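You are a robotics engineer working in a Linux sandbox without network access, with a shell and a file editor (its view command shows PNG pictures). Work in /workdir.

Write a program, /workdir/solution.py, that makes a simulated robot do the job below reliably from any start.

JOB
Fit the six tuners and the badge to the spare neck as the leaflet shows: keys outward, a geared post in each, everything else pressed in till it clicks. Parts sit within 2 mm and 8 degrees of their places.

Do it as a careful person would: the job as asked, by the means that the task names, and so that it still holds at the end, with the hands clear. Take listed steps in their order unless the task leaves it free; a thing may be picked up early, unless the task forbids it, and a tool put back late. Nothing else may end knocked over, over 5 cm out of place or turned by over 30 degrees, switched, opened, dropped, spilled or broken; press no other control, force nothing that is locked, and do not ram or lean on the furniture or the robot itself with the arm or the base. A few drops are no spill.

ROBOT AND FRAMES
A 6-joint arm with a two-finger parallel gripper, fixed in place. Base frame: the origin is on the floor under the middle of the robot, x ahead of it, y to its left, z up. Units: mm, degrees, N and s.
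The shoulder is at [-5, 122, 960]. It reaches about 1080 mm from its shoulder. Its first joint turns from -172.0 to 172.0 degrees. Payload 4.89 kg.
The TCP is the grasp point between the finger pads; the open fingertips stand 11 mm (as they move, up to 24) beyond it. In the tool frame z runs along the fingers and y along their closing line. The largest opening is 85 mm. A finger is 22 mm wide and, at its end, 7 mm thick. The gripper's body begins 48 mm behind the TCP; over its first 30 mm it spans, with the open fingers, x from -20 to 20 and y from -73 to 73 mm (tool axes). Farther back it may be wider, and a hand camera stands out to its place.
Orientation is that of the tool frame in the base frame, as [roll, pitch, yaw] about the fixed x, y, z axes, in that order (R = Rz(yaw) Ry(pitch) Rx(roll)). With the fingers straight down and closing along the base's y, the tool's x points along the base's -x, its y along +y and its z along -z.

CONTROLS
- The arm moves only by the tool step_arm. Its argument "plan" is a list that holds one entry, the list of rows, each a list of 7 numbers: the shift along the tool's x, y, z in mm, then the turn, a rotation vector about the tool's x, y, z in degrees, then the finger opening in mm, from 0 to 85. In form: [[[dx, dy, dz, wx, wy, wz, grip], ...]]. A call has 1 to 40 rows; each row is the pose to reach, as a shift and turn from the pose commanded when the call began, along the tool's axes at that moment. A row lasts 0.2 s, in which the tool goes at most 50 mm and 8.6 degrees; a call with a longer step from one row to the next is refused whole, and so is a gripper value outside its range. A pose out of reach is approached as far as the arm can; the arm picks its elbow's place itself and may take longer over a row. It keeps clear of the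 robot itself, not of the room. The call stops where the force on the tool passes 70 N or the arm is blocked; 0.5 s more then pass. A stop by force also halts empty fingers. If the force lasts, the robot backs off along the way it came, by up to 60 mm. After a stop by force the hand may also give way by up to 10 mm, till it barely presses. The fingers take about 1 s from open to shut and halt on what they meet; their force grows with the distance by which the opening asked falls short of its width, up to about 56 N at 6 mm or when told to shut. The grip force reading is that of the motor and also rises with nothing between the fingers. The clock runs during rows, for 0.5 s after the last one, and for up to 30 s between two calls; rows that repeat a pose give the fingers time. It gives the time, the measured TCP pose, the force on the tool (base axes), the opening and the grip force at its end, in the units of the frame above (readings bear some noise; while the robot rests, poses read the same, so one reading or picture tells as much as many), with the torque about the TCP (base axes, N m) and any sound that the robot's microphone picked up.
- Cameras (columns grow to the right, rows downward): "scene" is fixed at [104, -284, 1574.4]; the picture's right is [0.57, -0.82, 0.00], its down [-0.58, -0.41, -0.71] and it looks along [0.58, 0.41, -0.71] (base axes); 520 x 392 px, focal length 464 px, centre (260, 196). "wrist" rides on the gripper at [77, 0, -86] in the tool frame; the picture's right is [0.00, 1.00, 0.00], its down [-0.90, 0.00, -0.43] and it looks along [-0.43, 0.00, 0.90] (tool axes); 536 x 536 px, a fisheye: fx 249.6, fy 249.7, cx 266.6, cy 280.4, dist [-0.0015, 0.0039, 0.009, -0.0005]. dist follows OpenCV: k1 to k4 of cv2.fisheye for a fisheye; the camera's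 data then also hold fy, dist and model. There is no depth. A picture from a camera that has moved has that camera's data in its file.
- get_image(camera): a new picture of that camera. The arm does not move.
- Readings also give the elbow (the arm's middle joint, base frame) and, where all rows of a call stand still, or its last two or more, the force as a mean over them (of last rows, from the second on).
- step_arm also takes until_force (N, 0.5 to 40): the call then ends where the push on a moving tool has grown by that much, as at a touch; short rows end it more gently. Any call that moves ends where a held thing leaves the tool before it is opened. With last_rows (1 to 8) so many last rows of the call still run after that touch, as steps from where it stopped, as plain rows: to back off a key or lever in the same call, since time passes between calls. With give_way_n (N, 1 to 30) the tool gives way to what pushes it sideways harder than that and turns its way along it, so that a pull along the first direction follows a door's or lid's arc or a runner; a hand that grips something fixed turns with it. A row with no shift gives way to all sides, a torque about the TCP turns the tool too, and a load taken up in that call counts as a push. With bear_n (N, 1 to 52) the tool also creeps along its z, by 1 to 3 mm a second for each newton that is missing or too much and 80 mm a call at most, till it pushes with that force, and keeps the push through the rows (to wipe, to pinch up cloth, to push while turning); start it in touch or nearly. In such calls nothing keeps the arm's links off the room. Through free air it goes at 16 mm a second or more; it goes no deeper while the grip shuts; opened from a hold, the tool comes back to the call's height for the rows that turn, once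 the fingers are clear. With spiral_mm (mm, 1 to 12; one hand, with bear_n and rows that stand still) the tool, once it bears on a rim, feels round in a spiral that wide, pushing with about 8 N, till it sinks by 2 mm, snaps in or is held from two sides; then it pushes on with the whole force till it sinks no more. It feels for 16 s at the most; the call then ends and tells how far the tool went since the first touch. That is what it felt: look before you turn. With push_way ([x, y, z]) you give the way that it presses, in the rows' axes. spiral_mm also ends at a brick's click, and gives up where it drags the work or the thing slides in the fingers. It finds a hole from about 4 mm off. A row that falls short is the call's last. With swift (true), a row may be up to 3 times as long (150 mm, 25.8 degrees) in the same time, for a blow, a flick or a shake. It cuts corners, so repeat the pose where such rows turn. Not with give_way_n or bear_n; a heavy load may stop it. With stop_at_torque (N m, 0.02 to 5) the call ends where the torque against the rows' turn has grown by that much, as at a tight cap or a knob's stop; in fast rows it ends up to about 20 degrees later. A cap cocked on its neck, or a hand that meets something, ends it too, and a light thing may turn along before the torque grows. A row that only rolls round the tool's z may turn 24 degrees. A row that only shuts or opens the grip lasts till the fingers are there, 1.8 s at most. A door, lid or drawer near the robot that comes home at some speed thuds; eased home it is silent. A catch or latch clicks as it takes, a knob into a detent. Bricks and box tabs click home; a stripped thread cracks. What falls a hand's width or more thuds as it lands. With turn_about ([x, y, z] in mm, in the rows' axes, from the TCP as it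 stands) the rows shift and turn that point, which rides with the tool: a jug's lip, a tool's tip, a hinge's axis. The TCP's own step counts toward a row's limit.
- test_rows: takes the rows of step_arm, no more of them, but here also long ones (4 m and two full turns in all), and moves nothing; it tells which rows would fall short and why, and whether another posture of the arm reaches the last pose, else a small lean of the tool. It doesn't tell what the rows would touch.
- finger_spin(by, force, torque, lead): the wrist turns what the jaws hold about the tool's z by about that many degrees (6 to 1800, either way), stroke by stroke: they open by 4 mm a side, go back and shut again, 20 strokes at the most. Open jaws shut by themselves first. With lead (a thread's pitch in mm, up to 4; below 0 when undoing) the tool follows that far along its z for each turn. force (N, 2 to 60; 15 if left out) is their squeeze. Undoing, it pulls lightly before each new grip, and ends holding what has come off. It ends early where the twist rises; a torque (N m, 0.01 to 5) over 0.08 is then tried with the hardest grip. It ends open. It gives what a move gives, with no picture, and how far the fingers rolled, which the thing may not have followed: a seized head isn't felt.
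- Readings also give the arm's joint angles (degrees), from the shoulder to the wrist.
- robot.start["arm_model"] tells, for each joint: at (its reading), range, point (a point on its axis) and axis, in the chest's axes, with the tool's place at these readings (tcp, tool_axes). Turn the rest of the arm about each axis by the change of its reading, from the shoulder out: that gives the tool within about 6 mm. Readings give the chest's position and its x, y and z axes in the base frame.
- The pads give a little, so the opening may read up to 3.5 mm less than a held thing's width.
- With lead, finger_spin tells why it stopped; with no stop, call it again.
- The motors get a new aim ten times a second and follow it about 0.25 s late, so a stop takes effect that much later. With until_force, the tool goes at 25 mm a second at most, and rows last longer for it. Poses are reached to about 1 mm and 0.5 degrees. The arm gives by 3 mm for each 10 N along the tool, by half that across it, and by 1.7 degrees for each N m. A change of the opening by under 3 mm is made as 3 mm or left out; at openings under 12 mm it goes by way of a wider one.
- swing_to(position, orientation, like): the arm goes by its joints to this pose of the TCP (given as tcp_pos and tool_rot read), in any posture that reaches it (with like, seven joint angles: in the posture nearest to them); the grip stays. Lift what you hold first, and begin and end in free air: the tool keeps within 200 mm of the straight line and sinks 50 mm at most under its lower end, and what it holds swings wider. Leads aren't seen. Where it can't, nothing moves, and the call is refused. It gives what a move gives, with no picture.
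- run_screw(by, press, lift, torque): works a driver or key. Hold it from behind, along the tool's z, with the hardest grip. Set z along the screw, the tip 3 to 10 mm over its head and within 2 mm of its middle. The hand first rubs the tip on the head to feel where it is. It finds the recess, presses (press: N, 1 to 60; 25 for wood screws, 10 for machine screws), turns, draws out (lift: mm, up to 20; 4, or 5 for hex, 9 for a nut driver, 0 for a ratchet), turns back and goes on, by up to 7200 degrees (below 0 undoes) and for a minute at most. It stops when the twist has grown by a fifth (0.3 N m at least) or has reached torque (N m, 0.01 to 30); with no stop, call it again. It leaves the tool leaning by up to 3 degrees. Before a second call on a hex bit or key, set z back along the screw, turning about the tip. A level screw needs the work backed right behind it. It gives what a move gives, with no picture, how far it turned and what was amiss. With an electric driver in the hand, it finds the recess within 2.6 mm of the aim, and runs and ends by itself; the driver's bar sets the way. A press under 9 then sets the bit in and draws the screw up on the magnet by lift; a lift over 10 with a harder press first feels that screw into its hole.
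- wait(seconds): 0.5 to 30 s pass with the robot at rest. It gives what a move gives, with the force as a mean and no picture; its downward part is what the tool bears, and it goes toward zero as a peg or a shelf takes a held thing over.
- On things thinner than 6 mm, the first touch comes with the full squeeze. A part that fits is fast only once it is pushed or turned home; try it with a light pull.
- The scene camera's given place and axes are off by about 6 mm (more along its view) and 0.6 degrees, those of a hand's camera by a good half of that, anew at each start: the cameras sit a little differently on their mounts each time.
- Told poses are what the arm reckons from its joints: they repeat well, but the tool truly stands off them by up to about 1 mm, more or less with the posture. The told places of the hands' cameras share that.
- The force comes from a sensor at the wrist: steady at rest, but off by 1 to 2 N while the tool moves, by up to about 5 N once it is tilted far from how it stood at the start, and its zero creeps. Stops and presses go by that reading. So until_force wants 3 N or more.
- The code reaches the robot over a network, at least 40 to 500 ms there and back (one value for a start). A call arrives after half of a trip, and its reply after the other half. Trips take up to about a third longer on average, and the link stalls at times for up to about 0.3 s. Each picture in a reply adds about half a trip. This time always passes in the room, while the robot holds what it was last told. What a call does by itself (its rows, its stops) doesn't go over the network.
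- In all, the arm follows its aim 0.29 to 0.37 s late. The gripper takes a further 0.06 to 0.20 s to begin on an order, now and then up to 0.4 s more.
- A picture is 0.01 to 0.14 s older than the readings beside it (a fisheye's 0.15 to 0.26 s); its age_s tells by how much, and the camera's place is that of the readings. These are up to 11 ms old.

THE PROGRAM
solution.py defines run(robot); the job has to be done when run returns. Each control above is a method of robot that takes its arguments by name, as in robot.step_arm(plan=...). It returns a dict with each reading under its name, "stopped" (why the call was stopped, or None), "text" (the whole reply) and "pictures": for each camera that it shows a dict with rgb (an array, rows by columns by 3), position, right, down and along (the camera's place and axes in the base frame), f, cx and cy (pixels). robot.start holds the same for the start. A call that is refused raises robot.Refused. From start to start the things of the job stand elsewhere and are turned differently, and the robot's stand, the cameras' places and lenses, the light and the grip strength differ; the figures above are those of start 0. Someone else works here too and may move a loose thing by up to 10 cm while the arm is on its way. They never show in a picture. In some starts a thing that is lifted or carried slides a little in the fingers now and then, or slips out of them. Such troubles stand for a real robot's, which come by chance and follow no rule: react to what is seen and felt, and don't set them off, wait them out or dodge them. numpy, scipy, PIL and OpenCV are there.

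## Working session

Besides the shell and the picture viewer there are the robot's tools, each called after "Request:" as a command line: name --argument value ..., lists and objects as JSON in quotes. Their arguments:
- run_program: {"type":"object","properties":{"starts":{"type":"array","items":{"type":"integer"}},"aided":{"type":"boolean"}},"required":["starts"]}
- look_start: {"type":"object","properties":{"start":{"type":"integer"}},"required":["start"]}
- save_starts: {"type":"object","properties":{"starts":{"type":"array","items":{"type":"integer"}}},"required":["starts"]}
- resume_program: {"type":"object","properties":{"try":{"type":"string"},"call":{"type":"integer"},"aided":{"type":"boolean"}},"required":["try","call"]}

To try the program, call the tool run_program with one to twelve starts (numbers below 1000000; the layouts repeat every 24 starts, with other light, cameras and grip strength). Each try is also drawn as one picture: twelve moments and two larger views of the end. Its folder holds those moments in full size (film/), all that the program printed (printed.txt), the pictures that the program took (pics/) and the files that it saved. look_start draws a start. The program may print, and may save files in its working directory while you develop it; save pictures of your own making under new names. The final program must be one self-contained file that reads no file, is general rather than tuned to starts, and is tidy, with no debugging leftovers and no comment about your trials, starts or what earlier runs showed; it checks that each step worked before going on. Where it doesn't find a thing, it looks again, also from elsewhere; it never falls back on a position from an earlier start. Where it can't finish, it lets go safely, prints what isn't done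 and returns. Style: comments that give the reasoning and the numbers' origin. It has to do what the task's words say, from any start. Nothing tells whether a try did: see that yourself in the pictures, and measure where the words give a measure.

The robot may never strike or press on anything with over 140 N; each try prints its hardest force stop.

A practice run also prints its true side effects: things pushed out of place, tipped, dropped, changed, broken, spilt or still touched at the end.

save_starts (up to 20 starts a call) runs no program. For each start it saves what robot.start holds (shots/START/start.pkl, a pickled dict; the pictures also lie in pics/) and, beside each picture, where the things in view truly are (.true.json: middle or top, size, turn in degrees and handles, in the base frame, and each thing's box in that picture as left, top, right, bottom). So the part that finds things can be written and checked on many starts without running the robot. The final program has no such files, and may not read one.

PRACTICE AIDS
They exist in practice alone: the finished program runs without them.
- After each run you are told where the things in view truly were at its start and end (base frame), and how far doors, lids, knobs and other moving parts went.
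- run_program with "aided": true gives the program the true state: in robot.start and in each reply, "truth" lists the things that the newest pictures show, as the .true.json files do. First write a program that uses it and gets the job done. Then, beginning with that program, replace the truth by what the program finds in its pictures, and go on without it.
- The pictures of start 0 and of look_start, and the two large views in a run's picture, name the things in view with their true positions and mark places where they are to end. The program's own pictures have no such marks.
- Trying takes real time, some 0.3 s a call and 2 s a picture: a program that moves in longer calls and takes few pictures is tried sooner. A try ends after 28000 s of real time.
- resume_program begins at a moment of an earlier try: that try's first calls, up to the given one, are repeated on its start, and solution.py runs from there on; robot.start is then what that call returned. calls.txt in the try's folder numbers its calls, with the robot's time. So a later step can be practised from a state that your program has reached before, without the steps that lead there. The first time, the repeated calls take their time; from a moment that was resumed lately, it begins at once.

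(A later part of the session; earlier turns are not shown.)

```bash
cd /workdir && cat src/70_planning.py
```

```text
# ---------------------------------------------------------------- planning

class Cloud:
    """Surface points in small bundles, so that most of them need not be tested one by one."""

    def __init__(self, *groups):
        """Each group is (points, margin); the margin covers the gaps between the points."""
        bundles = [(bundle, margin) for points, margin in groups for bundle in self.split(points)]
        self.points, self.margins = (np.array(column) for column in zip(*bundles))
        self.centres = (self.points.min(1) + self.points.max(1)) / 2
        self.radii = np.linalg.norm(self.points - self.centres[:, None], axis=2).max(1) + self.margins

    def split(self, points, size=40):
        if len(points) <= size:
            return [np.resize(points, (size, 3))]
        order = np.argsort(points[:, np.ptp(points, axis=0).argmax()])
        return [bundle for half in np.array_split(points[order], 2) for bundle in self.split(half)]

    def clearance(self, frames, solids, enough):
        """For each frame, the least distance to the solids, capped at enough."""
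        least = np.full(len(frames), float(enough))
        centres = carry(frames, self.centres)
        reach = (np.linalg.norm(self.centres, axis=1) + self.radii).max() + enough
        for solid in solids:
            near = np.flatnonzero((least > -3) & (solid.distance(frames[:, :3, 3]) < reach))
            if len(near):
                rows, bundles = np.nonzero(solid.distance(centres[near]) - self.radii < least[near, None])
                gaps = solid.distance(carry(frames[near[rows]], self.points[bundles])).min(1) - self.margins[bundles]
                np.minimum.at(least, near[rows], gaps)
        return least


@functools.cache
def hand_cloud(opening):
    return Cloud(*zip((shape.surface for shape in hand(opening)), (0, 2, 5)))


@functools.cache
def part_cloud(kind):
    return Cloud((kind.surface, 0))


def crowding(clearance):
    """The cost of a clearance. Under 1 mm, the arm's own error, the fingers may graze: a last resort."""
    return np.where(clearance < GRAZE, np.inf, 7 / np.maximum(clearance, 1) + 20 * np.maximum(1 - clearance, 0))


GAPE = 9       # the fingers open this much wider than a part: three times the usual error on each side
APPROACH = 30  # the last stretch to and from a grip runs along the fingers
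GRAZE = -1.5   # the arm gives this much under a push of 5 to 10 N
OPEN = 50      # with this much room round a part, any grip will do
SAFE = 78      # height over the bench for travel; the tallest thing, a fitted cap, stands 67 high


def raised(frames, heights):
    """The frames at each of these heights, and what the longer fall from the higher ones costs."""
    return (np.concatenate([shifted(frames, height * EZ) for height in heights]),
            np.repeat(0.5 * (np.array(heights) - heights[0]), len(frames)))


@dataclasses.dataclass
class Pinch:
    """Tool poses in a part's frame that grip it across one width, and what each costs in itself."""
    width: int
    tools: np.ndarray
    costs: np.ndarray


@functools.cache
def wall_pinch(kind):
    """Grips on the round wall. The fingers may lean, so that a part that lies askew goes in upright."""
    radius, low, high = kind.wall
    width = round(2 * radius)
    tip = fingertip(width)
    lean, aside, depth = lattice(np.arange(-170, 181, 10), [-7.5, -4, 0, 4, 7.5], [0.5, 2.5, 4, 7]).T
    anchors = EZ * np.where(abs(lean) <= 90, high - 4, low + 4)[:, None]
    tools = pose(anchors, turn(EY * (180 + lean[:, None]))) @ pose(np.c_[-aside, 0 * aside, depth - tip])
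    wall = carry(inverse(tools), EZ * np.arange(low + 0.125, high, 0.25)[:, None])
    # The pads meet the wall on a line; the longer that is, the less the part can swivel.
    length = 0.25 * ((abs(wall[..., 0]) < 10.5) & (wall[..., 2] < tip - 0.4)).sum(1)
    tools, costs = tools[length >= 4], (14 / np.maximum(length, 1) + (aside / 8) ** 2)[length >= 4]
    if kind.keyed:
        tools, costs = (SPINS[:, None] @ tools).reshape(-1, 4, 4), np.tile(costs, len(SPINS))
        room = [hand_cloud(opening).clearance(tools, kind.solids[2:], 4) for opening in (width, width + GAPE)]
        room = np.minimum(*room)
        tools, costs = tools[room > 1], (costs + 0.6 * crowding(room))[room > 1]
    return Pinch(width, tools, costs)


@functools.cache
def end_pinch(kind):
    """Grips from the back of a tuner's cup to its key's farthest corner. They roll over one that lies on its back."""
    cup, key = kind.solids[0], kind.solids[4]
    corner = np.r_[max(key.corners, key=np.linalg.norm), 0]
    width = round(np.linalg.norm(corner) + cup.radius)
    anchor = pose(corner - unit(corner) * width / 2 + EZ * (key.low + key.high) / 2, swing(EY, corner))
    lean, aside, depth = lattice(np.arange(0, 360, 15), [-7, 0, 7], [2, 4, 7]).T
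    tools = anchor @ pose(axes=turn(EY * lean[:, None])) @ pose(np.c_[aside, 0 * aside, depth - fingertip(width)])
    # Either finger may take the key.
    return Pinch(width, np.concatenate([tools, tools @ SPINS[12]]), np.tile(12 / depth + abs(aside) / 5, 2))


@dataclasses.dataclass
class Plan:
    cost: float = np.inf
    pick: np.ndarray = None    # the tool's pose as it grips
    target: np.ndarray = None  # the part's frame as it is let go
    width: int = 0             # between the pads; 0 if the shut fingers drag the part


class Planner:
    def __init__(self, arm, bench):
        self.arm, self.bench = arm, bench
        self.failed = []  # tool poses of grips that did not work

    def room(self, tools, opening, solids, enough):
        """The hand's and the arm's clearance at each pose; below 0 where it is out of reach."""
        _, fine, links = self.arm.linkage.solve(tools)
        least = np.full(len(tools), -9.0)
        if fine.any():
            # The wrist's and the forearm's housings are under 55 mm in radius.
            arm = np.min([solid.distance(links[fine]).min(1) for solid in solids], 0) - 55
            least[fine] = np.minimum(arm, hand_cloud(round(opening)).clearance(tools[fine], solids, enough))
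        return least

    def height(self, frames, shape):
        """How far the shape's lowest point is over the bench."""
        return (frames[..., 2, :3] @ shape.hull.T).min(-1) + frames[..., 2, 3] - self.bench.frame[2, 3]

    def aloft(self, tools, load=None):
        """The tool poses raised until the fingers, open or shut, and their load are at a safe height."""
        lowest = np.minimum(self.height(tools, hand(85)[0]), self.height(tools, hand(13)[0]))
        if load:
            lowest = np.minimum(lowest, self.height(tools @ load.frame, load.shape))
        return shifted(tools, EZ * np.maximum(SAFE - lowest, 0)[..., None])

    def turning(self, tools):
        """How many degrees the last joint must turn to get there, and whether it is in reach."""
        joints, fine, _ = self.arm.linkage.solve(tools)
        return abs(joints[..., 5] - self.arm.linkage.solve(self.arm.tool)[0][5]), fine

    def effort(self, tools, width, easy_tilt):
        """What a pose costs before its neighbours are minded: its tilt, and the turn to get there."""
        tilts = angle(tools[..., :3, 2], -EZ)
        costs = np.full(tilts.shape, np.inf)
        # Tilted further, the gripper's body would come down on the bench.
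        live = tilts < 63
        live[live] = self.height(tools[live], hand(width + GAPE)[0]) > 0.9
        turns, fine = self.turning(tools[live])
        fine &= self.turning(self.aloft(tools[live]))[1]
        costs[live] = np.where(fine, (tilts[live] / easy_tilt) ** 2 + turns / 150, np.inf)
        return costs

    def crowded(self, tools, costs, width, solids):
        """These costs, with that of the room round the fingers: open, shut, and on their ways in and out."""
        live = np.isfinite(costs)
        tools, least = tools[live], np.full(live.sum(), 7.0)
        back = tools @ pose(-APPROACH * EZ)
        for poses, opening in ((tools, width + GAPE), (tools, width), (back, width + GAPE),
                               (self.aloft(back), width + GAPE), (shifted(tools, 25 * EZ), width)):
            fits = least > GRAZE
            if fits.any():
                least[fits] = np.minimum(least[fits], self.room(poses[fits], opening, solids, 7))
        costs = costs.copy()
        costs[live] += crowding(least)
        return costs

    def setbacks(self, tools):
        """The cost of being within 15 mm and about 25 degrees of grips that did not work."""
        return sum(10 * (np.linalg.norm((tools - failed)[..., :3, :] / (0.4, 0.4, 0.4, 15), axis=-2).max(-1) < 1)
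                   for failed in self.failed)

    def grasp(self, thing, pinch, targets, costs, easy_tilt, best):
        """The best grip that takes the thing to one of the targets, which cost so much, if it beats the best so far."""
        solids, spins = self.bench.solids(but=[thing]), thing.shape.spins
        picks = thing.frame @ spins @ pinch.tools[:, None]
        pick_costs = self.effort(picks, pinch.width, 35) + self.setbacks(picks) + pinch.costs[:, None]
        least = 2 * crowding(7)
        usable = pick_costs.min(1) + costs.min() + least < best.cost
        picks, pick_costs = picks[usable], pick_costs[usable]
        places = targets @ pinch.tools[usable, None]
        place_costs = self.effort(places, pinch.width, easy_tilt) + costs
        # Clearances are slow to work out, so the grips are tried in order of their lower bounds.
        bounds = pick_costs.min(1) + place_costs.min(1) + least
        order, size = np.argsort(bounds), 240 // len(spins)
        for batch in (order[k:k + size] for k in range(0, len(order), size)):
            if bounds[batch[0]] >= best.cost:
                break
            here = self.crowded(picks[batch], pick_costs[batch], pinch.width, solids)
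            so_far = here.min(1)[:, None] + place_costs[batch]
            worth = (so_far + crowding(7) < best.cost) & (so_far <= np.sort(so_far)[:, :32].max(1, keepdims=True))
            totals = self.crowded(places[batch], np.where(worth, so_far, np.inf), pinch.width, solids)
            k, j = np.unravel_index(totals.argmin(), totals.shape)
            if totals[k, j] < best.cost:
                pick = picks[batch[k], here[k].argmin()]
                best = Plan(totals[k, j], pick, places[batch[k], j] @ inverse(pick) @ thing.frame, pinch.width)
        return best

    def fitting(self, thing, seat):
        """The best way to take the thing straight to its seat."""
        kind = thing.shape
        # The fingers are wider than the cup, so they let a post go with its gear over the rim, more so if they lean.
        targets, costs = raised(seat @ kind.spins, (10.5, 17) if kind is POST else (0,))
        return self.grasp(thing, wall_pinch(kind), targets, costs, 15, Plan())

    def setting_aside(self, thing, limit=np.inf):
        """The best way to lay the thing in the open, more upright if it needs that, for under this cost."""
        kind, best = thing.shape, Plan(limit)
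        for targets, costs in self.rests(thing):
            for pinch in (wall_pinch, end_pinch) if kind.keyed else (wall_pinch,):
                best = self.grasp(thing, pinch(kind), targets, costs, 35, best)
        return Plan() if best.pick is None else best

    def laying_down(self, load, width, rests):
        """The best of these rests for a part that is in the hand already, or None."""
        targets, costs = (np.concatenate(column) for column in zip(*rests))
        tools = targets @ inverse(load.frame)
        costs = self.crowded(tools, self.effort(tools, width, 35) + costs, width, self.bench.solids())
        return targets[costs.argmin()] if costs.min() < np.inf else None

    def dragging(self, thing):
        """Where the shut fingertips can bear on the thing, and where they then draw it to get it into the open."""
        solids = self.bench.solids(but=[thing])
        points = carry(thing.frame, thing.shape.surface)
        # Points that face up, off the edges; the highest in each 6 mm square.
        tops = points[thing.distance(points - 2.5 * EZ) < -1.5]
        tops = tops[np.argsort(-tops[:, 2])]
        tops = tops[np.unique(np.rint(tops[:, :2] / 6), axis=0, return_index=True)[1]]
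        # A tilted fingertip bears with its rear edge.
        stances = np.array([tool_pose((0, 0, 0), yaw, tilt) @ pose((-11 * np.sign(tilt), 0, -fingertip(0)))
                            for yaw, tilt in lattice(np.arange(0, 360, 15), [0, 12, 24, 36, -12, -24])])
        tools = np.concatenate([shifted(stances, top) for top in tops])
        costs = self.effort(tools, 0, 35) + self.setbacks(tools) + np.repeat(
            (points[:, 2].max() - tops[:, 2]) / 4 + np.linalg.norm(tops - thing.middle, axis=1) / 10, len(stances))
        costs = self.crowded(tools, costs, 0, solids)
        order = np.argsort(costs)[:min(np.isfinite(costs).sum(), 60)]
        tools, costs = tools[order], costs[order]
        shifts = np.concatenate([SPINS[:, :3, 0] * far for far in (20, 35, 55)])
        shifts = shifts[self.passable(thing, shifts + 2 * EZ, 2 * EZ, solids)]
        # It is the round wall that has to come into the open.
        gains = self.openness(carry(thing.frame, np.zeros(3)) + shifts, solids, OPEN) - np.linalg.norm(shifts, axis=1) / 6
        best = Plan()
        for k in np.argsort(-gains)[:12 * bool(len(tools))]:
            room = np.min([self.room(shifted(tools, share * shifts[k]), 0, solids, 7) for share in (0.3, 0.6, 1)], 0)
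            totals = costs + crowding(room) + (OPEN - gains[k]) / 4
            if totals.min() < best.cost:
                best = Plan(totals.min(), tools[totals.argmin()], shifted(thing.frame, shifts[k]))
        return best

    def tamping(self, point):
        """The best upright pose in which the shut fingertips touch this point, or None."""
        tools = tool_pose(point + EZ * fingertip(0)) @ SPINS
        costs = self.crowded(shifted(tools, 4 * EZ), self.effort(shifted(tools, 4 * EZ), 0, 15), 0, self.bench.solids())
        return tools[costs.argmin()] if costs.min() < np.inf else None

    def passable(self, thing, ends, starts, solids):
        """Whether the thing can move straight between these offsets without getting tighter than it lies."""
        steps = starts + (ends - starts) * np.linspace(0, 1, 13)[:, None, None]
        frames = pose(thing.frame[:3, 3] + steps.reshape(-1, 3), thing.frame[:3, :3])
        room = part_cloud(thing.shape).clearance(frames, solids[1:], 1.5).reshape(steps.shape[:2])
        return room.min(0) > np.maximum(room[0], -2) - 0.5

    def way_out(self, thing, tool, width):
        """Two offsets to pass before the part is lifted: a little up, then sideways.

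        That frees it from under an overhang, and leaves the bench's edge, over which a part would be lost if it fell.
        """
        solids = self.bench.solids(but=[thing])
        shifts = np.vstack([np.zeros(3)] + [SPINS[::2, :3, 0] * far for far in (8, 16, 26, 40, 65, 100)])
        # Just off the ground, or over the tray or the rack; in any case out of its socket.
        rises = np.maximum([3, 25, 45], (thing.shape.lead + 5) * self.bench.in_socket(thing))
        rises = np.repeat(rises, len(shifts))[:, None] * EZ
        ends = rises + np.tile(shifts, (3, 1))
        stops = 0 * ends + 1.5 * EZ, rises, ends, ends * (1, 1, 0) + 70 * EZ
        blocked = sum(~self.passable(thing, end, start, solids) for start, end in zip(stops, stops[1:]))
        offsets = np.stack([(rises + ends) / 2, ends, ends + 15 * EZ, ends + 35 * EZ])
        room = self.room(pose(tool[:3, 3] + offsets.reshape(-1, 3), tool[:3, :3]), width, solids, 4)
        inland = carry(inverse(self.bench.frame), thing.middle + np.stack([rises, ends]))[..., 0] - EDGE
        peril = np.maximum(120 - inland, 0) / 15
        costs = (20 * blocked + np.minimum(crowding(room.reshape(4, -1).min(0)), 60) + peril[1]
                 + rises[:, 2] / SAFE * peril[0] + np.linalg.norm(ends, axis=1) / 40)
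        return rises[costs.argmin()], ends[costs.argmin()]

    def openness(self, points, solids, enough):
        """How much room there is over these places. The bench's edge counts at 0.7 of its distance."""
        points = points * (1, 1, 0) + (self.bench.frame[2, 3] + np.array([10, 35, 60]))[:, None, None] * EZ
        room = np.min([solid.distance(points).min(0) for solid in solids[1:]], 0)
        return np.minimum(np.minimum(room, enough), 0.7 * (carry(inverse(self.bench.frame), points[0])[:, 0] - EDGE))

    def free_spots(self, count, but):
        """Open places on the near side of the bench, to lay a part down, with room for a hand that leans."""
        spots = carry(self.bench.frame, lattice(np.arange(-215, -70, 10), np.arange(-130, 520, 10), [0]))
        far = np.maximum(np.linalg.norm(spots - self.arm.linkage.base, axis=1) - 850, 0)
        merit, chosen = self.openness(spots, self.bench.solids(but), 85) - far / 3, []
        for _ in range(count):
            chosen.append(spots[merit.argmax()])
            merit[np.linalg.norm(spots - chosen[-1], axis=1) < 100] = -np.inf
        return chosen

    def rests(self, thing):
        """Groups of frames in which a part can be let go, with the cost of the work that is then left."""
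        bench, kind, spots = self.bench, thing.shape, self.free_spots(2, [thing])
        if kind is POST:
            holes = [hole for hole in bench.sockets(POST) if all(one.distance(hole + 4 * EZ) > 12 for one in bench.loose)]
            if holes:
                yield raised((pose(np.array(holes))[:, None] @ SPINS[::2]).reshape(-1, 4, 4), [6])
        for up in sorted(kind.ups, key=lambda up: -up[2]):
            frames = kind.lying(up)
            frames = frames[::4] if len(frames) > 1 else frames @ SPINS[::2]
            # The next grip comes from the part's top side, and there is room for the hand toward the robot.
            frames = frames[frames[:, :3, 2] @ bench.frame[:3, 0] < 0.1]
            # A post that stands on the bench may topple.
            stands = kind is POST and abs(up[2]) > 0.9
            targets, costs = raised(np.concatenate([shifted(frames, spot) for spot in spots]), (0, 4, 8)[:3 - 2 * stands])
            # A grip can right a part by 50 degrees on its way to the seat; 90 more take another grip.
            yield targets, costs + max(angle(up, EZ) - 22, 0) / 3 + 8 * stands

    def route(self, goal, load=None):
        """Waypoints to the goal that keep the arm, the hand and its load clear, or None."""
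        start, opening = self.arm.aim, np.clip(self.arm.width, 0, 85)
        # A floor over the parts also clears those that have not been seen.
        solids = self.bench.solids() + [box((-300, 425), (-700, 690), (0, 52)).placed(self.bench.frame)]
        hub = carry(self.bench.frame, (-130, 30, 220))

        def room(tools):
            least = self.room(tools, opening, solids, 10)
            return np.minimum(least, part_cloud(load.shape).clearance(tools @ load.frame, solids, 10)) if load else least

        def detours(tool):
            return [[]] + [[shifted(tool, share * (hub - tool[:3, 3]) + 20 * EZ)] for share in (0.12, 0.4, 1)]

        needed = min(room(np.array([start, goal])).min(), 10) - 1.5
        upright = [tool_pose(hub, yaw_of(self.bench.frame))]
        ways = sorted(itertools.product(enumerate(detours(start)), ([], upright), enumerate(detours(goal))),
                      key=lambda way: way[0][0] + way[2][0] + 5 * len(way[1]))
        for (_, first), middle, (_, last) in ways:
            stops = [start, *first, *middle, *last, goal]
            tools = np.concatenate([self.arm.linkage.path(a, b, 12) for a, b in zip(stops, stops[1:])])
            if room(tools).min() > max(needed, -1.5):
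                return stops[1:]
        return None

    def outlook(self, point, distance, bearing, avoid):
        """A safe tool pose that shows the point clear of the fingers, or None.

        It is as nearly upright as may be, faces about this bearing, and keeps 55 mm from the eyes to avoid.
        """
        axes = np.array([tool_pose((0, 0, 0), yaw_of(self.bench.frame) + bearing + yaw, tilt)[:3, :3]
                         for yaw, tilt in lattice(np.arange(0, 360, 15), [0, -15, 12, 24, 36, 46])])
        offsets = lattice([5, 40], [0, 45, -45], [distance, distance + 35])
        tools = self.aloft(pose(point - np.einsum("aij,oj->aoi", axes, offsets), axes[:, None]).reshape(-1, 4, 4))
        costs = np.linalg.norm(turn_of(axes[0].T @ axes), axis=1)[:, None] + np.abs(offsets - offsets[0]).sum(1) / 3
        eyes = (tools @ self.arm.mount)[:, :3, 3]
        good = self.turning(tools)[1]
        for eye in avoid:
            good &= np.linalg.norm(eyes - eye, axis=1) > 55
        order = np.argsort(np.where(good, costs.ravel(), np.inf))[:good.sum()]
        solids, hiders = self.bench.solids(), self.bench.hiders(point)
        for batch in (order[k:k + 30] for k in range(0, len(order), 30)):
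            for k in batch[self.room(tools[batch], 85, solids, 12) > 10]:
                if not hidden(point, eyes[k], hiders):
                    return tools[k]
        return None
```

```bash
cd /workdir && cat src/30_view.py src/40_matching.py src/50_arm.py src/55_neck.py
```

```text
# ---------------------------------------------------------------- pictures

WAYS = 8
FAINT = 0.08  # log contrast per pixel that counts as half an edge; grain and noise give about 0.03


def sample(image, pixels):
    """Bilinear values of an image at an array of (column, row) places; 0 outside."""
    flat = np.asarray(pixels, np.float32).reshape(-1, 2)
    count = len(flat)
    # cv2.remap wants a map of under 32767 on each side.
    width = 4096 if count > 4096 else max(count, 1)
    grid = np.zeros((max(-(-count // width), 1) * width, 2), np.float32)
    grid[:count] = flat
    values = cv2.remap(image, grid.reshape(-1, width, 2), None, cv2.INTER_LINEAR)
    return values.reshape((-1,) + image.shape[2:])[:count].reshape(np.shape(pixels)[:-1] + image.shape[2:])


class View:
    """One picture, with its camera's pose (x right, y down, z along the view)."""

    def __init__(self, picture, camera=None, tool=None, opening=85.0):
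        self.rgb = np.asarray(picture["rgb"])[..., :3]
        self.focal = np.array([picture["f"], picture.get("fy", picture["f"])], float)
        self.centre = np.array([picture["cx"], picture["cy"]], float)
        self.dist = np.array(picture["dist"]) if picture.get("model") == "fisheye" else None
        self.camera = told_camera(picture) if camera is None else camera
        self.tool, self.opening = tool, opening
        # Logarithms make contrasts the same in sun and in shade; the offset
        # keeps the grain of dark pixels from looking like edges.
        self.log = cv2.GaussianBlur(np.log(self.rgb.astype(np.float32) + 20), (0, 0), 0.7)

    @property
    def eye(self):
        return self.camera[:3, 3]

    def project(self, points, camera=None):
        camera = self.camera if camera is None else camera
        local = (np.asarray(points, float) - camera[:3, 3]) @ camera[:3, :3]
        if self.dist is None:
            scale = 1 / np.maximum(local[..., 2], 1e-3)
        else:
            radius = np.maximum(np.hypot(local[..., 0], local[..., 1]), 1e-9)
            theta = np.minimum(np.arctan2(radius, local[..., 2]), 1.8)
            scale = theta * np.polyval([*self.dist[::-1], 1], theta ** 2) / radius
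        return self.centre + self.focal * local[..., :2] * scale[..., None]

    def usable(self):
        """1 where the picture shows the room, 0 behind the hand and outside the lens's circle."""
        mask = np.zeros(self.rgb.shape[:2], np.uint8)
        mask[3:-3, 3:-3] = 1
        if self.tool is not None:
            mask *= np.hypot(*(np.indices(mask.shape)[::-1].T - self.centre).T) < 1.14 * self.focal[0]
            fingers, links, body = hand(round(self.opening))
            for solid in fingers.solids + links.solids + body.solids[:1]:
                pixels = self.project(carry(self.tool, solid.surface(8.0)))
                cv2.fillConvexPoly(mask, cv2.convexHull(np.rint(pixels).astype(np.int32)), 0)
        return cv2.erode(mask, np.ones((5, 5), np.uint8))

    def shows(self, points):
        return sample(self.usable, self.project(points)) > 0

    def edges(self):
        """Per pixel, the squared contrast as a vector at twice the angle of the edge's normal."""
        x, y = (cv2.Sobel(self.log, -1, *way, ksize=1) / 2 for way in ((1, 0), (0, 1)))
        return np.dstack([(x * x - y * y).sum(2), 2 * (x * y).sum(2)])

    def layers(self):
        """How clearly an edge runs each of WAYS ways, in bytes. Clutter that runs all ways cancels."""
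        size = np.hypot(self.edges[..., 0], self.edges[..., 1]) + 1e-9
        ways = np.arange(WAYS) * 2 * np.pi / WAYS
        along = np.maximum(self.edges @ np.float32([np.cos(ways), np.sin(ways)]) / size[..., None], 0) ** 2
        layers = cv2.dilate(along * (size / (size + FAINT ** 2) * self.usable)[..., None], np.ones((3, 3)))
        layers -= 0.7 * cv2.blur(layers.mean(2), (9, 9))[..., None]
        return np.uint8(np.clip(100 + 150 * layers, 0, 255))

    def busy(self):
        """How densely strong edges run in more than one way, as they do on a tuner."""
        size = np.hypot(self.edges[..., 0], self.edges[..., 1])[..., None]
        weight = self.usable[..., None] / (size + 4 * FAINT ** 2)
        mean = cv2.GaussianBlur(np.dstack([size, self.edges]) * weight, (0, 0), 6)
        return mean[..., 0] - np.hypot(mean[..., 1], mean[..., 2])

    def redness(self):
        """Crimson is well over 0, gold under 0, wood and grey near 0, in warm or cold light."""
        return self.log[..., 0] - 2 * self.log[..., 1] + self.log[..., 2]


def told_camera(picture):
    axes = np.array([picture["right"], picture["down"], picture["along"]], float).T
    return pose(picture["position"], Rotation.from_matrix(axes).as_matrix())


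# ---------------------------------------------------------------- matching shapes to pictures
# Polished brass and chrome mirror the room, so colours tell little. Their edges stay put.

def spread(count):
    """Evenly spread directions (a Fibonacci spiral on the sphere)."""
    z = 1 - (2 * np.arange(count) + 1) / count
    around = np.arange(count) * np.pi * (3 - 5 ** 0.5)
    return np.c_[np.sqrt(1 - z * z) * np.cos(around), np.sqrt(1 - z * z) * np.sin(around), z]


SIGHTS = spread(600)
LEVEL = 8, 8, 0.1, 0.01, 0.01, 5  # the slack of a thing that stands flat on the bench


@functools.cache
def sketch(shape, sight):
    """A fixed number of outline points and tangents, as seen from one of SIGHTS."""
    drawn = np.hstack(shape.outline(shape.middle + 250 * SIGHTS[sight]))
    if not len(drawn):
        drawn = np.r_[shape.middle, EX][None]
    return drawn[np.linspace(0, len(drawn) - 1, 110).astype(int)]


def normals_in(view, points, tangents):
    pixels = view.project(points)
    along = unit(view.project(points + 0.05 * tangents) - pixels)
    return pixels, along[..., ::-1] * (1, -1)


def search(shape, frames, views, reach, step=1.3):
    """Score each frame at all level shifts up to reach. Returns (score, frame) for each.

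    A picture is laid out on the level plane through the shape, where a shift of the shape is
    nearly a shift of its outline. So one outline serves for all shifts.
    """
    cells = int(np.ceil(reach / step))
    span = 2 * cells + 1
    total = np.zeros((len(frames), span, span), np.float32)
    for view in views:
        toward = carry(inverse(frames), view.eye[None])[:, 0] - shape.middle
        drawn = np.array([sketch(shape, sight) for sight in (toward @ SIGHTS.T).argmax(1)])
        points = carry(frames, drawn[..., :3])
        normals = normals_in(view, points, drawn[..., 3:] @ np.swapaxes(frames[:, :3, :3], 1, 2))[1]
        ways = np.rint(np.arctan2(normals[..., 1], normals[..., 0]) * WAYS / np.pi).astype(int) % WAYS
        rays, level = points - view.eye, np.median(points[..., 2])
        spots = view.eye[:2] + rays[..., :2] * (level - view.eye[2]) / np.minimum(rays[..., 2:], -30)
        spots = np.rint(spots / step).astype(int)
        low, high = spots.min((0, 1)), spots.max((0, 1))
        xs, ys = (np.arange(a - cells, b + cells + 1) * step for a, b in zip(low, high))
        pixels = view.project(lattice(xs, ys, [level])).reshape(len(xs), len(ys), 2)
        pixels = np.clip(pixels, 0, np.array(view.rgb.shape[1::-1]) - 1)
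        plane = np.ascontiguousarray(np.moveaxis(sample(view.layers, pixels), 2, 0))
        windows = np.lib.stride_tricks.sliding_window_view(plane, (span, span), (1, 2))
        spots -= low
        for k in range(0, len(frames), 100):
            batch = slice(k, k + 100)
            total[batch] += windows[ways[batch], spots[batch, :, 0], spots[batch, :, 1]].sum(1, dtype=np.uint16)
    total = total.reshape(len(frames), -1)
    shifts = (np.c_[np.unravel_index(total.argmax(1), (span, span))] - cells) * step
    scores = (total.max(1) / (len(views) * drawn.shape[1]) - 100) / 150
    return scores, shifted(frames, np.c_[shifts, np.zeros(len(frames))])


def hidden(points, eye, hiders):
    """Whether each point is behind one of these (shape, frame) pairs."""
    behind = np.zeros(np.shape(points)[:-1], bool)
    for shape, frame in hiders:
        back = inverse(frame)
        behind |= shape.hides(carry(back, points).reshape(-1, 3), carry(back, eye)).reshape(behind.shape)
    return behind


def measure_in(view, shape, frame, reach, hiders):
    """Look for an edge within reach pixels across each outline point that should be in sight.

    Returns the points, how their pixels move across the edge per mm, the edges' offsets in
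    pixels, the edges' strengths from 0 to 1, and how many pixels of outline each point stands for.
    """
    points, tangents = shape.outline(carry(inverse(frame), view.eye))
    points, tangents = carry(frame, points), tangents @ frame[:3, :3].T
    shown = view.shows(points) & ~hidden(points, view.eye, hiders)
    points, tangents = points[shown], tangents[shown]
    pixels, normals = normals_in(view, points, tangents)
    lengths = np.linalg.norm(view.project(points + shape.spacing * tangents) - pixels, axis=1)
    rates = ((view.project(points[:, None] + 0.1 * np.eye(3)) - pixels[:, None]) * normals[:, None]).sum(2) * 10
    steps = np.arange(-np.ceil(reach) - 1, np.ceil(reach) + 1.5)
    edges = sample(view.edges, pixels[:, None] + steps[:, None] * normals[:, None])
    double = np.c_[normals[:, 0] ** 2 - normals[:, 1] ** 2, 2 * normals.prod(1)]
    contrast = np.sqrt(np.maximum((edges * double[:, None]).sum(2), 0))
    before, here, after = contrast[:, :-2], contrast[:, 1:-1], contrast[:, 2:]
    offsets = steps[1:-1] + np.clip((after - before) / np.maximum(2 * (2 * here - before - after), 1e-6), -0.5, 0.5)
    strengths = ((here >= before) & (here > after)) * here ** 2 / (here ** 2 + FAINT ** 2)
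    best = np.arange(len(points)), (strengths * np.exp(-(offsets / reach) ** 2)).argmax(1)
    return points, rates, offsets[best], strengths[best], lengths


def measure(shape, frame, views, reach, hiders):
    found = [measure_in(view, shape, frame, reach, hiders) for view in views]
    return [np.concatenate(column) for column in zip(*found)]


def support(shape, frame, views, hiders=()):
    """Pixels of outline that lie on edges, beyond the fifth that chance gives.

    Unlike a share, it tells a shaft that is drawn too short from the true one, and a cap's hollow side from its top.
    """
    _, _, offsets, strengths, lengths = measure(shape, frame, views, 1.5, hiders)
    return lengths @ (strengths / (1 + offsets ** 4) - 0.2)


def swivelled(kind, frame, turns):
    """The frame turned about the middle of the part's round wall by each of these rotation vectors."""
    pivot = carry(frame, np.mean(kind.wall[1:]) * EZ)
    return pose(pivot, turn(turns)) @ shifted(frame, -pivot)


def clarity(shape, frame, views, hiders=()):
    """The share of the outline that lies on edges, taken across the direction in which it is least.

    So the two parallel edges of a lead or a board do not pass for a shaft.
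    """
    _, rates, offsets, strengths, _ = measure(shape, frame, views, 1.5, hiders)
    across = unit(rates)[:, :2]
    # The three points added keep a shape that hardly shows from scoring.
    return eigvalsh(across.T * strengths / (1 + offsets ** 4) @ across, across.T @ across + 3 * np.eye(2))[0]


def refine(shape, frame, views, reaches=(3, 3, 2, 2, 1.5), hiders=(), slack=(5, 5, 5, 10, 10, 10), axes=np.eye(6)):
    """Draw the shape's outline onto the edges by Gauss-Newton steps. Returns (clarity, frame).

    slack is how far the first guess may be off, in mm and degrees along and about these axes.
    """
    prior = axes @ np.diag(1 / np.square(slack, dtype=float)) @ axes.T
    centred, moved = frame @ pose(shape.middle), np.zeros(6)
    for reach in reaches:
        points, rates, offsets, strengths, _ = measure(shape, frame, views, reach, hiders)
        slopes = np.c_[rates, np.radians(np.cross(points - centred[:3, 3], rates))]
        weighted = slopes.T * strengths / (1 + (offsets / (0.5 * reach)) ** 2)
        step = np.linalg.solve(weighted @ slopes + prior, weighted @ offsets - prior @ moved)
        centred, moved = nudged(centred, step), moved + step
        frame = centred @ pose(-shape.middle)
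    return clarity(shape, frame, views, hiders), frame


# ---------------------------------------------------------------- the arm

class Linkage:
    """Closed-form inverse kinematics, with the lengths read from the robot's own model."""

    def __init__(self, start):
        model = start["arm_model"]
        chest = pose(start["chest position"], np.array(start["chest axes"], float).T)
        turning = [i for i, axis in enumerate(model["axis"]) if np.any(axis)]
        base, shoulder, elbow, wrist1, wrist2, _ = carry(chest, np.array(model["point"])[turning])
        across = chest[:3, :3] @ model["axis"][turning[1]]
        tcp = carry(chest, model["tcp"])
        along = chest[:3, :3] @ model["tool_axes"][2]
        self.base = np.array([base[0], base[1], shoulder[2]])
        self.upper = np.linalg.norm(np.cross(elbow - shoulder, across))
        self.fore = np.linalg.norm(np.cross(wrist1 - elbow, across))
        self.side = (wrist2 - base) @ across
        self.hand = (tcp - wrist2) @ along
        self.link = np.linalg.norm(tcp - self.hand * along - wrist2)
        self.limits = np.array(model["range"], float)[turning]

    def wrist(self, place, along):
        """The wrist's centre, the first joint's angle, and the shoulder's and fifth joint's axes."""
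        centre = place - self.hand * along
        offset = centre - self.base
        first = np.arctan2(offset[..., 1], offset[..., 0]) - np.arcsin(
            np.clip(self.side / np.hypot(offset[..., 0], offset[..., 1]), -1, 1))
        across = np.stack([-np.sin(first), np.cos(first), 0 * first], -1)
        return centre, first, across, unit(np.cross(along, across))

    def solve(self, tools):
        """Joint angles (elbow up), whether they are in range, and points along the links."""
        x, along = tools[..., :3, 0], tools[..., :3, 2]
        centre, first, across, fifth = self.wrist(tools[..., :3, 3], along)
        out = np.cross(across, EZ)
        wrist2 = centre - self.link * fifth
        ahead, up = ((wrist2 - self.base) * out).sum(-1), wrist2[..., 2] - self.base[2]
        bend = np.arccos(np.clip((ahead ** 2 + up ** 2 - self.upper ** 2 - self.fore ** 2)
                                 / (2 * self.upper * self.fore), -1, 1))
        lean = np.arctan2(ahead, up) - np.arctan2(self.fore * np.sin(bend),
                                                  self.upper + self.fore * np.cos(bend))
        fourth = lean + bend + np.arctan2(fifth[..., 2], (fifth * out).sum(-1))
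        roll = np.arctan2((np.cross(x, fifth) * along).sum(-1), -(x * fifth).sum(-1))
        joints = np.degrees(np.stack(
            [first, lean, bend, fourth, np.radians(angle(along, across)), roll], -1))
        # Spare travel for corrections; a nearly straight elbow or wrist cannot follow them.
        fine = ((joints > self.limits[:, 0] + 6) & (joints < self.limits[:, 1] - 6)).all(-1)
        fine &= (joints[..., 2] > 16) & (abs(joints[..., 4] - 90) < 65)
        elbow = self.base + self.upper * (np.sin(lean)[..., None] * out + np.cos(lean)[..., None] * EZ)
        wrist1 = wrist2 - self.side * across
        links = np.stack([centre, centre - 35 * along, centre + 50 * along, wrist2, wrist2 - 35 * fifth,
                          wrist1, wrist1 - 25 * across]
                         + [wrist1 + (elbow - wrist1) * k for k in (0.2, 0.4, 0.6, 0.8, 1.0)], -2)
        return joints, fine, links

    def path(self, start, goal, pace):
        """Poses along the straight line to goal, at most pace mm and 8 degrees apart.

        The last joint's angle is interpolated, so the hand never tries to turn through its stop.
        """
        rolls = [self.solve(tool)[0][5] for tool in (start, goal)]
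        tilt = turn_of(swing(start[:3, 2], goal[:3, 2]))
        count = max(int(np.ceil(np.linalg.norm(goal[:3, 3] - start[:3, 3]) / pace)), 1)
        while True:
            share = np.arange(count + 1)[:, None] / count
            place = start[:3, 3] + share * (goal[:3, 3] - start[:3, 3])
            along = turn(share * tilt) @ start[:3, 2]
            fifth = self.wrist(place, along)[3]
            roll = np.radians(rolls[0] + share * (rolls[1] - rolls[0]))
            x = -fifth * np.cos(roll) - np.cross(along, fifth) * np.sin(roll)
            tools = pose(place, np.stack([x, np.cross(along, x), along], -1))
            steps = turn_of((inverse(tools[:-1]) @ tools[1:])[:, :3, :3])
            if np.linalg.norm(steps, axis=1).max() <= 8:
                return tools[1:]
            count += 1


class Arm:
    """The robot's controls in terms of base-frame poses."""

    def __init__(self, robot):
        self.robot = robot
        self.linkage = Linkage(robot.start)
        self.reading = robot.start
        self.aim = self.tool
        self.opening = float(np.clip(self.width, 0, 85))
        self.mount = inverse(self.tool) @ told_camera(robot.start["pictures"]["wrist"])
        self.snaps = 0

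    @property
    def tool(self):
        return pose(self.reading["tcp_pos"],
                    Rotation.from_euler("xyz", self.reading["tool_rot"], degrees=True).as_matrix())

    @property
    def width(self):
        return self.reading["grip_width"]

    def send(self, tools, **options):
        """One call through these poses. Returns why it stopped early, or None."""
        steps = inverse(self.aim) @ np.asarray(tools)
        rows = np.c_[steps[:, :3, 3], turn_of(steps[:, :3, :3]), np.full(len(steps), self.opening)]
        self.reading = self.robot.step_arm(plan=[rows.tolist()], **options)
        self.snaps += any(line.startswith("heard") and ("snap" in line or "click" in line)
                          for line in self.reading["text"].splitlines())
        stopped = self.reading["stopped"]
        # Rows count from the commanded pose, which is not told. After a stop it is near the
        # measured one; else drawing it half way there averages out the 0.5 mm of scatter.
        place = self.tool[:3, 3]
        if not (stopped or options):
            place = (place + tools[-1][:3, 3]) / 2
        self.aim = pose(place, self.tool[:3, :3])
        return stopped

    def move(self, *goals, pace=40.0, **options):
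        """Go through the goals on straight lines. Returns why it stopped early, or None."""
        tools, start = [], self.aim
        for goal in goals:
            tools.extend(self.linkage.path(start, goal, pace))
            start = goal
        # The arm lags by up to 0.37 s; with the repeated row it is at rest for a picture.
        tools.append(tools[-1])
        while tools:
            # A rotation vector is only clear under half a turn.
            turns = np.linalg.norm(turn_of(self.aim[:3, :3].T @ np.array(tools)[:40, :3, :3]), axis=1)
            count = int(np.argmax(turns > 165)) or len(turns)
            stopped = self.send(tools[:count], **options)
            if stopped:
                return stopped
            tools = tools[count:]
        return None

    def grip(self, opening):
        self.opening = float(opening)
        return self.send([self.aim] * 2)

    def look(self):
        picture = self.robot.get_image(camera="wrist")["pictures"]["wrist"]
        return View(picture, self.tool @ self.mount, self.tool, self.width)


# ---------------------------------------------------------------- finding the neck

BENCH_HEIGHT = 740  # a first guess; the calibration measures it


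def find_neck(views):
    """Match the neck's outline to what is crimson. Returns (contrast to its surroundings, frame)."""
    cell = 5
    xs, ys = np.arange(0, 1300, cell), np.arange(-1000, 1100, cell)
    grid = lattice(xs, ys, [BENCH_HEIGHT + 45]).reshape(len(xs), len(ys), 3)
    # Wood reads under 0.25 in redness, the lacquer over 0.6.
    red = np.mean([np.clip((sample(view.redness(), view.project(grid)) - 0.25) / 0.35, 0, 1) for view in views], 0)
    outline = np.array(NECK_OUTLINE + [(-x, y) for x, y in NECK_OUTLINE[::-1]])
    matches = []
    for yaw in range(-90, 91, 2):
        corners = outline @ turn(EZ * yaw)[:2, :2].T / cell
        origin = 7 - np.floor(corners.min(0)).astype(int)
        inside = np.zeros(np.ceil(corners.max(0)).astype(int) + origin + 8, np.uint8)
        cv2.fillPoly(inside, [np.rint((corners + origin)[:, ::-1] * 16).astype(np.int32)], 1, shift=4)
        around = cv2.dilate(inside, np.ones((11, 11))) - inside
        contrast = cv2.filter2D(red, -1, inside / inside.sum() - around / around.sum(),
                                anchor=origin[::-1].tolist(), borderType=cv2.BORDER_CONSTANT)
        i, j = np.unravel_index(contrast.argmax(), contrast.shape)
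        matches.append((contrast[i, j], flat_pose(xs[i], ys[j], BENCH_HEIGHT, yaw)))
    return max(matches, key=lambda match: match[0])


def find_holes(guess, view, reach):
    """The neck's frame as the holes in its head show in one view. Returns (score, frame)."""
    frames = guess @ np.array([flat_pose(0, 0, 0, yaw) for yaw in range(-5, 6)])
    scores, frames = search(HEAD_HOLES, frames, [view], reach)
    return refine(HEAD_HOLES, frames[scores.argmax()], [view], slack=(5, 5, 5, 1, 1, 3))


def calibrate(views, neck, mount):
    """Solve for the neck's frame and the camera's mount together, from views all round the head.

    Returns (neck, mount), or None if the views do not agree. The views get the new mount.
    """
    holes = np.vstack([BORES, BADGE_HOLE])

    def unpack(step):
        return nudged(neck, np.r_[step[:3], 0, 0, step[3]]), nudged(mount, step[4:])

    def errors(step):
        new_neck, new_mount = unpack(step)
        return np.concatenate([(view.project(carry(new_neck, holes), view.tool @ new_mount) - pixels).ravel()
                               for view, pixels in sightings])

    # The told mount puts the holes up to 15 mm off; the second pass mends views that took a wrong hole.
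    for reach in (18, 4):
        found = [(view, *find_holes(neck, view, reach)) for view in views]
        sightings = [(view, view.project(carry(frame, holes))) for view, score, frame in found if score > 0.3]
        if len(sightings) < 5:
            return None
        solution = least_squares(errors, np.zeros(10), loss="cauchy", f_scale=0.5)
        neck, mount = unpack(solution.x)
        for view in views:
            view.camera = view.tool @ mount
    return (neck, mount) if np.median(abs(solution.fun)) < 0.6 else None
```

```bash
cd /workdir && cat src/60_bench.py
```

```text
# ---------------------------------------------------------------- what stands where

SEEN = 0.2  # clarity; true parts reach 0.25 in poor light and 0.75 in good, stray edges seldom 0.3


@dataclasses.dataclass(eq=False)
class Thing:
    shape: Shape
    frame: np.ndarray
    score: float = 0.0

    @property
    def middle(self):
        return carry(self.frame, self.shape.middle)

    @property
    def top(self):
        """A point just over it, which shows even when the rest is sunk in a hole."""
        return np.r_[self.middle[:2], carry(self.frame, self.shape.hull)[:, 2].max() + 1]

    def distance(self, points):
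        return self.shape.distance(carry(inverse(self.frame), points))

    def overlaps(self, other):
        """Whether the two claim the same room, beyond touching."""
        return np.linalg.norm(self.middle - other.middle) < 50 and any(
            (a.distance(carry(b.frame, b.shape.surface)) < 1).mean() > 0.2 for a, b in ((self, other), (other, self)))

    def solids(self):
        return [solid.placed(self.frame) for solid in self.shape.solids]

    def yellowness(self, views):
        """Brass reads 0.16 or more in any light, pearl 0.05 or less."""
        values = []
        for view in views:
            points = self.shape.surface
            points = carry(self.frame, points[~self.shape.hides(points, carry(inverse(self.frame), view.eye))])
            values.append(-np.median(sample(view.redness(), view.project(0.8 * points + 0.2 * self.middle))))
        return np.median(values)


class Bench:
    """The neck, the holders and the parts, as last seen."""

    # Where to begin the search for each, in the neck's frame.
    USUAL = {TRAY: (-155, 200), RACK: (-55, -200), BLOCK: (-155, -60), LEAFLET: (175, 60)}

    def __init__(self, frame):
        self.frame = frame
        self.neck, self.surroundings = Thing(NECK, frame), Thing(SURROUNDINGS, frame)
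        self.fixtures, self.loose, self.fitted = {}, [], []

    def hiders(self, near):
        things = [self.neck, *self.fixtures.values(), *self.fitted]
        return [(thing.shape, thing.frame) for thing in things if thing.distance(near) < 70]

    def best_views(self, views, point, count):
        """The nearest views that show this point, those blinded by glare last."""
        hiders, around = self.hiders(point), point + 12 * np.array([EX, -EX, EY, -EY])
        near = [view for view in views if np.linalg.norm(view.eye - point) < 420 and view.shows(around).all()]
        near.sort(key=lambda view: np.linalg.norm(view.eye - point)
                  + 150 * (sample(view.rgb, view.project(around)).min() > 235))
        return list(itertools.islice((view for view in near if not hidden(point, view.eye, hiders)), count))

    def find_fixtures(self, views):
        """Returns whether all of them were seen."""
        self.fixtures, found = {}, {}
        for shape, usual in self.USUAL.items():
            tries = []
            for x, y in lattice([-80, 0, 80], [-80, 0, 80]) + usual:
                frames = self.frame @ np.array([flat_pose(x, y, 0, yaw) for yaw in np.arange(-24, 24.1, 1.5)])
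                near = self.best_views(views, carry(self.frame, (x, y, 10)), 8)
                if near:
                    scores, frames = search(shape, frames, near, 42, 2.0)
                    tries.append((scores.max(), frames[scores.argmax()]))
            fits = []
            for _, frame in sorted(tries, key=lambda one: -one[0])[:3]:
                near = self.best_views(views, frame[:3, 3] + 10 * EZ, 8)
                scores, frames = search(shape, frame @ np.array([flat_pose(0, 0, 0, yaw) for yaw in range(-3, 4)]),
                                        near, 12)
                fits.append(refine(shape, frames[scores.argmax()], near, (5, 4, 3, 2, 2), slack=LEVEL))
            score, frame = max(fits, key=lambda one: one[0], default=(0, None))
            if score > 0.15:
                found[shape] = Thing(shape, frame, score)
        self.fixtures = found
        return len(found) == len(self.USUAL)

    def floors(self, spot):
        """The heights on which a part may lie near this spot of the bench."""
        heights = {0}
        for thing in (self.neck, *self.fixtures.values()):
            if thing.shape is not LEAFLET:
                for solid in thing.shape.solids[:2]:
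                    if solid.distance(carry(inverse(thing.frame), spot + EZ * solid.high)) < 12:
                        heights.add(solid.high)
        return sorted(heights)

    def sockets(self, kind):
        """Where a kind of part can stand in the holders."""
        return [carry(holder.frame, socket) for holder in self.fixtures.values()
                for socket in getattr(holder.shape, "sockets", {}).get(kind, ())]

    def in_socket(self, thing):
        return any(np.linalg.norm(socket - thing.frame[:3, 3]) < 6 for socket in self.sockets(thing.shape))

    def free(self, spots):
        """Whether these spots lie on the bench, and outside the leaflet, the sign and the sampler."""
        big = [self.surroundings] + [t for t in self.fixtures.values() if t.shape is LEAFLET]
        return ((np.min([thing.distance(spots + 10 * EZ) for thing in big], 0) > -10)
                & (carry(inverse(self.frame), spots)[..., 0] > EDGE))

    def busy_spots(self, views, grid, wanted, count):
        total = weight = 1e-9
        points = grid + 12 * EZ
        for view in views:
            pixels = view.project(points)
            share = sample(view.usable, pixels) * (200 / np.linalg.norm(points - view.eye, axis=-1)) ** 6
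            total, weight = total + share * np.log(sample(view.busy, pixels) + 0.02), weight + share
        busy = ndimage.gaussian_filter(np.exp(total / weight) * (weight > 0.01) * wanted, 3)
        peaks = (busy == ndimage.maximum_filter(busy, 7)) & (busy > 0.05)
        return grid[peaks][np.argsort(-busy[peaks])[:count]]

    def guesses(self, kind, views, spots, reach, ups):
        """Coarse matches of a kind of part in the holders' sockets and lying near these spots."""
        lying = np.concatenate([kind.lying(up) for up in ups])
        upright = pose(axes=kind.lying(EZ)[:, :3, :3])
        trials = [(shifted(lying, spot + EZ * floor), reach) for spot in spots for floor in self.floors(spot)]
        trials += [(shifted(upright, socket), 4) for socket in self.sockets(kind)
                   if (np.linalg.norm(spots - socket, axis=1) < reach + 50).any()]
        found = []
        for frames, reach in trials:
            near = self.best_views(views, Thing(kind, frames[0]).top, 4)
            if len(near) >= 2:
                scores, frames = search(kind, frames, near, reach)
                found += [Thing(kind, frames[k], scores[k]) for k in np.argsort(-scores)[:2]]
        return found

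    def fit(self, thing, views):
        """The thing drawn onto the edges in the nearest views; its score is 0 if it is not there."""
        kind = thing.shape
        near = self.best_views(views, thing.top, 5)
        if len(near) < 2:
            return Thing(kind, thing.frame)
        # A flat disc's outline tells little about its tilt, and it seldom has any.
        disc = kind in (CAP, BADGE)
        score, frame = refine(kind, thing.frame, near, hiders=self.hiders(thing.middle),
                              slack=(4, 4, 0.4, 0.3, 0.3, 10) if disc else (4, 4, 2, 10, 10, 10))
        thing = Thing(kind, frame, score)
        if disc and (thing.yellowness(near) > 0.11) != (kind is CAP) or not self.free(thing.middle):
            thing.score = 0
        return thing

    def fit_lean(self, post, views):
        """A post may lean on its neighbours, and its faint shaft draws a fit over a few degrees only."""
        hiders = self.hiders(post.middle)
        turns = lattice(*[np.arange(-24, 25, 4)] * 2, [0]) @ post.frame[:3, :3].T
        frames = sorted(swivelled(POST, post.frame, turns), key=lambda frame: -support(POST, frame, views, hiders))
        fits = [self.fit(Thing(POST, frame), views) for frame in frames[:6]]
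        return max(fits, key=lambda fit: support(POST, fit.frame, views, hiders))

    def identify(self, thing, views):
        """What lies near this thing's place in close views: tuners of either hand, any way up."""
        kind, spot = thing.shape, np.array([[*thing.middle[:2], self.frame[2, 3]]])
        guesses = [thing]
        for rival in (TREBLE, BASS) if kind.keyed else (kind,):
            for up in rival.ups:
                guesses += sorted(self.guesses(rival, views, spot, 12, [up]), key=lambda one: -one.score)[:1]
        found = [self.fit(guess, views) for guess in guesses]
        if kind is POST:
            found.append(self.fit_lean(max(found, key=lambda one: one.score), views))
        found = [one for one in found if one.score > SEEN and np.linalg.norm(one.middle - thing.middle) < 25]
        hiders = self.hiders(thing.middle)
        return max(found, key=lambda one: support(one.shape, one.frame, views, hiders), default=None)

    def shows_seated(self, kind, seat, views):
        """Whether a part stands in this seat, home or just short of its click."""
        if kind is POST:
            # Its gear lies flush in the cup, so only the colour tells it from the brass of an empty one.
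            top = carry(seat, np.c_[spread(60)[:, :2] * 5, np.full(60, 9)])
            return np.mean([sample(view.redness(), view.project(top)) > -0.1 for view in views]) > 0.8
        score, _ = refine(kind, shifted(seat, EZ), views, hiders=self.hiders(seat[:3, 3]),
                          slack=(0.02, 0.02, 0.5, 0.02, 0.02, 1))
        return score > SEEN

    def best_fits(self, guesses, views, count):
        """Fit the best guesses, a few at most at each place."""
        chosen = []
        for guess in sorted(guesses, key=lambda thing: -thing.score):
            rivals = sum(np.linalg.norm(guess.middle - other.middle) < 10 for other in chosen)
            if len(chosen) < count and rivals < (3 if guess.shape.keyed else 2):
                chosen.append(guess)
        return [self.fit(guess, views) for guess in chosen]

    def admit(self, found):
        """Enter what was found in the list of loose parts, the clearest first, with a few doubtful spares."""
        things, self.loose = sorted(self.loose + found, key=lambda thing: -thing.score), []
        for thing in things:
            if (thing.score > SEEN and self.missing(thing.shape) > -2
                    and not any(thing.overlaps(other) for other in self.loose + self.fitted)):
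                self.loose.append(thing)

    def missing(self, kind):
        return kind.count - sum(thing.shape is kind for thing in self.loose + self.fitted)

    def find_parts(self, views, kinds, centre=None, radius=np.inf, thorough=False):
        """Search the bench, or a round piece of it. Unless thorough, only for parts right side up."""
        xs, ys = np.arange(-270, 300, 3), np.arange(-420, 620, 3)
        grid = carry(self.frame, lattice(xs, ys, [0])).reshape(len(xs), len(ys), 3)
        wanted = self.free(grid)
        if centre is not None:
            wanted &= np.linalg.norm((grid - centre)[..., :2], axis=-1) < radius
        tiles = grid[6::13, 6::13][wanted[6::13, 6::13]]
        found = []
        for kind in kinds:
            if kind.keyed:
                spots = self.busy_spots(views, grid, wanted, 24)
                guesses = self.guesses(kind, views, spots, 24, kind.ups[:None if thorough else 2])
            else:
                guesses = self.guesses(kind, views, tiles, 21, kind.ups[:None if thorough else 1])
            found += self.best_fits(guesses, views, 60 if thorough else 30)
        self.admit(found)

    def solids(self, but=()):
        """All that the hand must keep clear of."""
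        things = [self.neck, self.surroundings, *self.fixtures.values(), *self.fitted, *self.loose]
        if LEAFLET not in self.fixtures:
            things += [Thing(LEAFLET, self.frame @ flat_pose(110, y, 0)) for y in (-40, 160)]
        return [BENCH_TOP.placed(self.frame)] + [s for thing in things if thing not in but for s in thing.solids]
```

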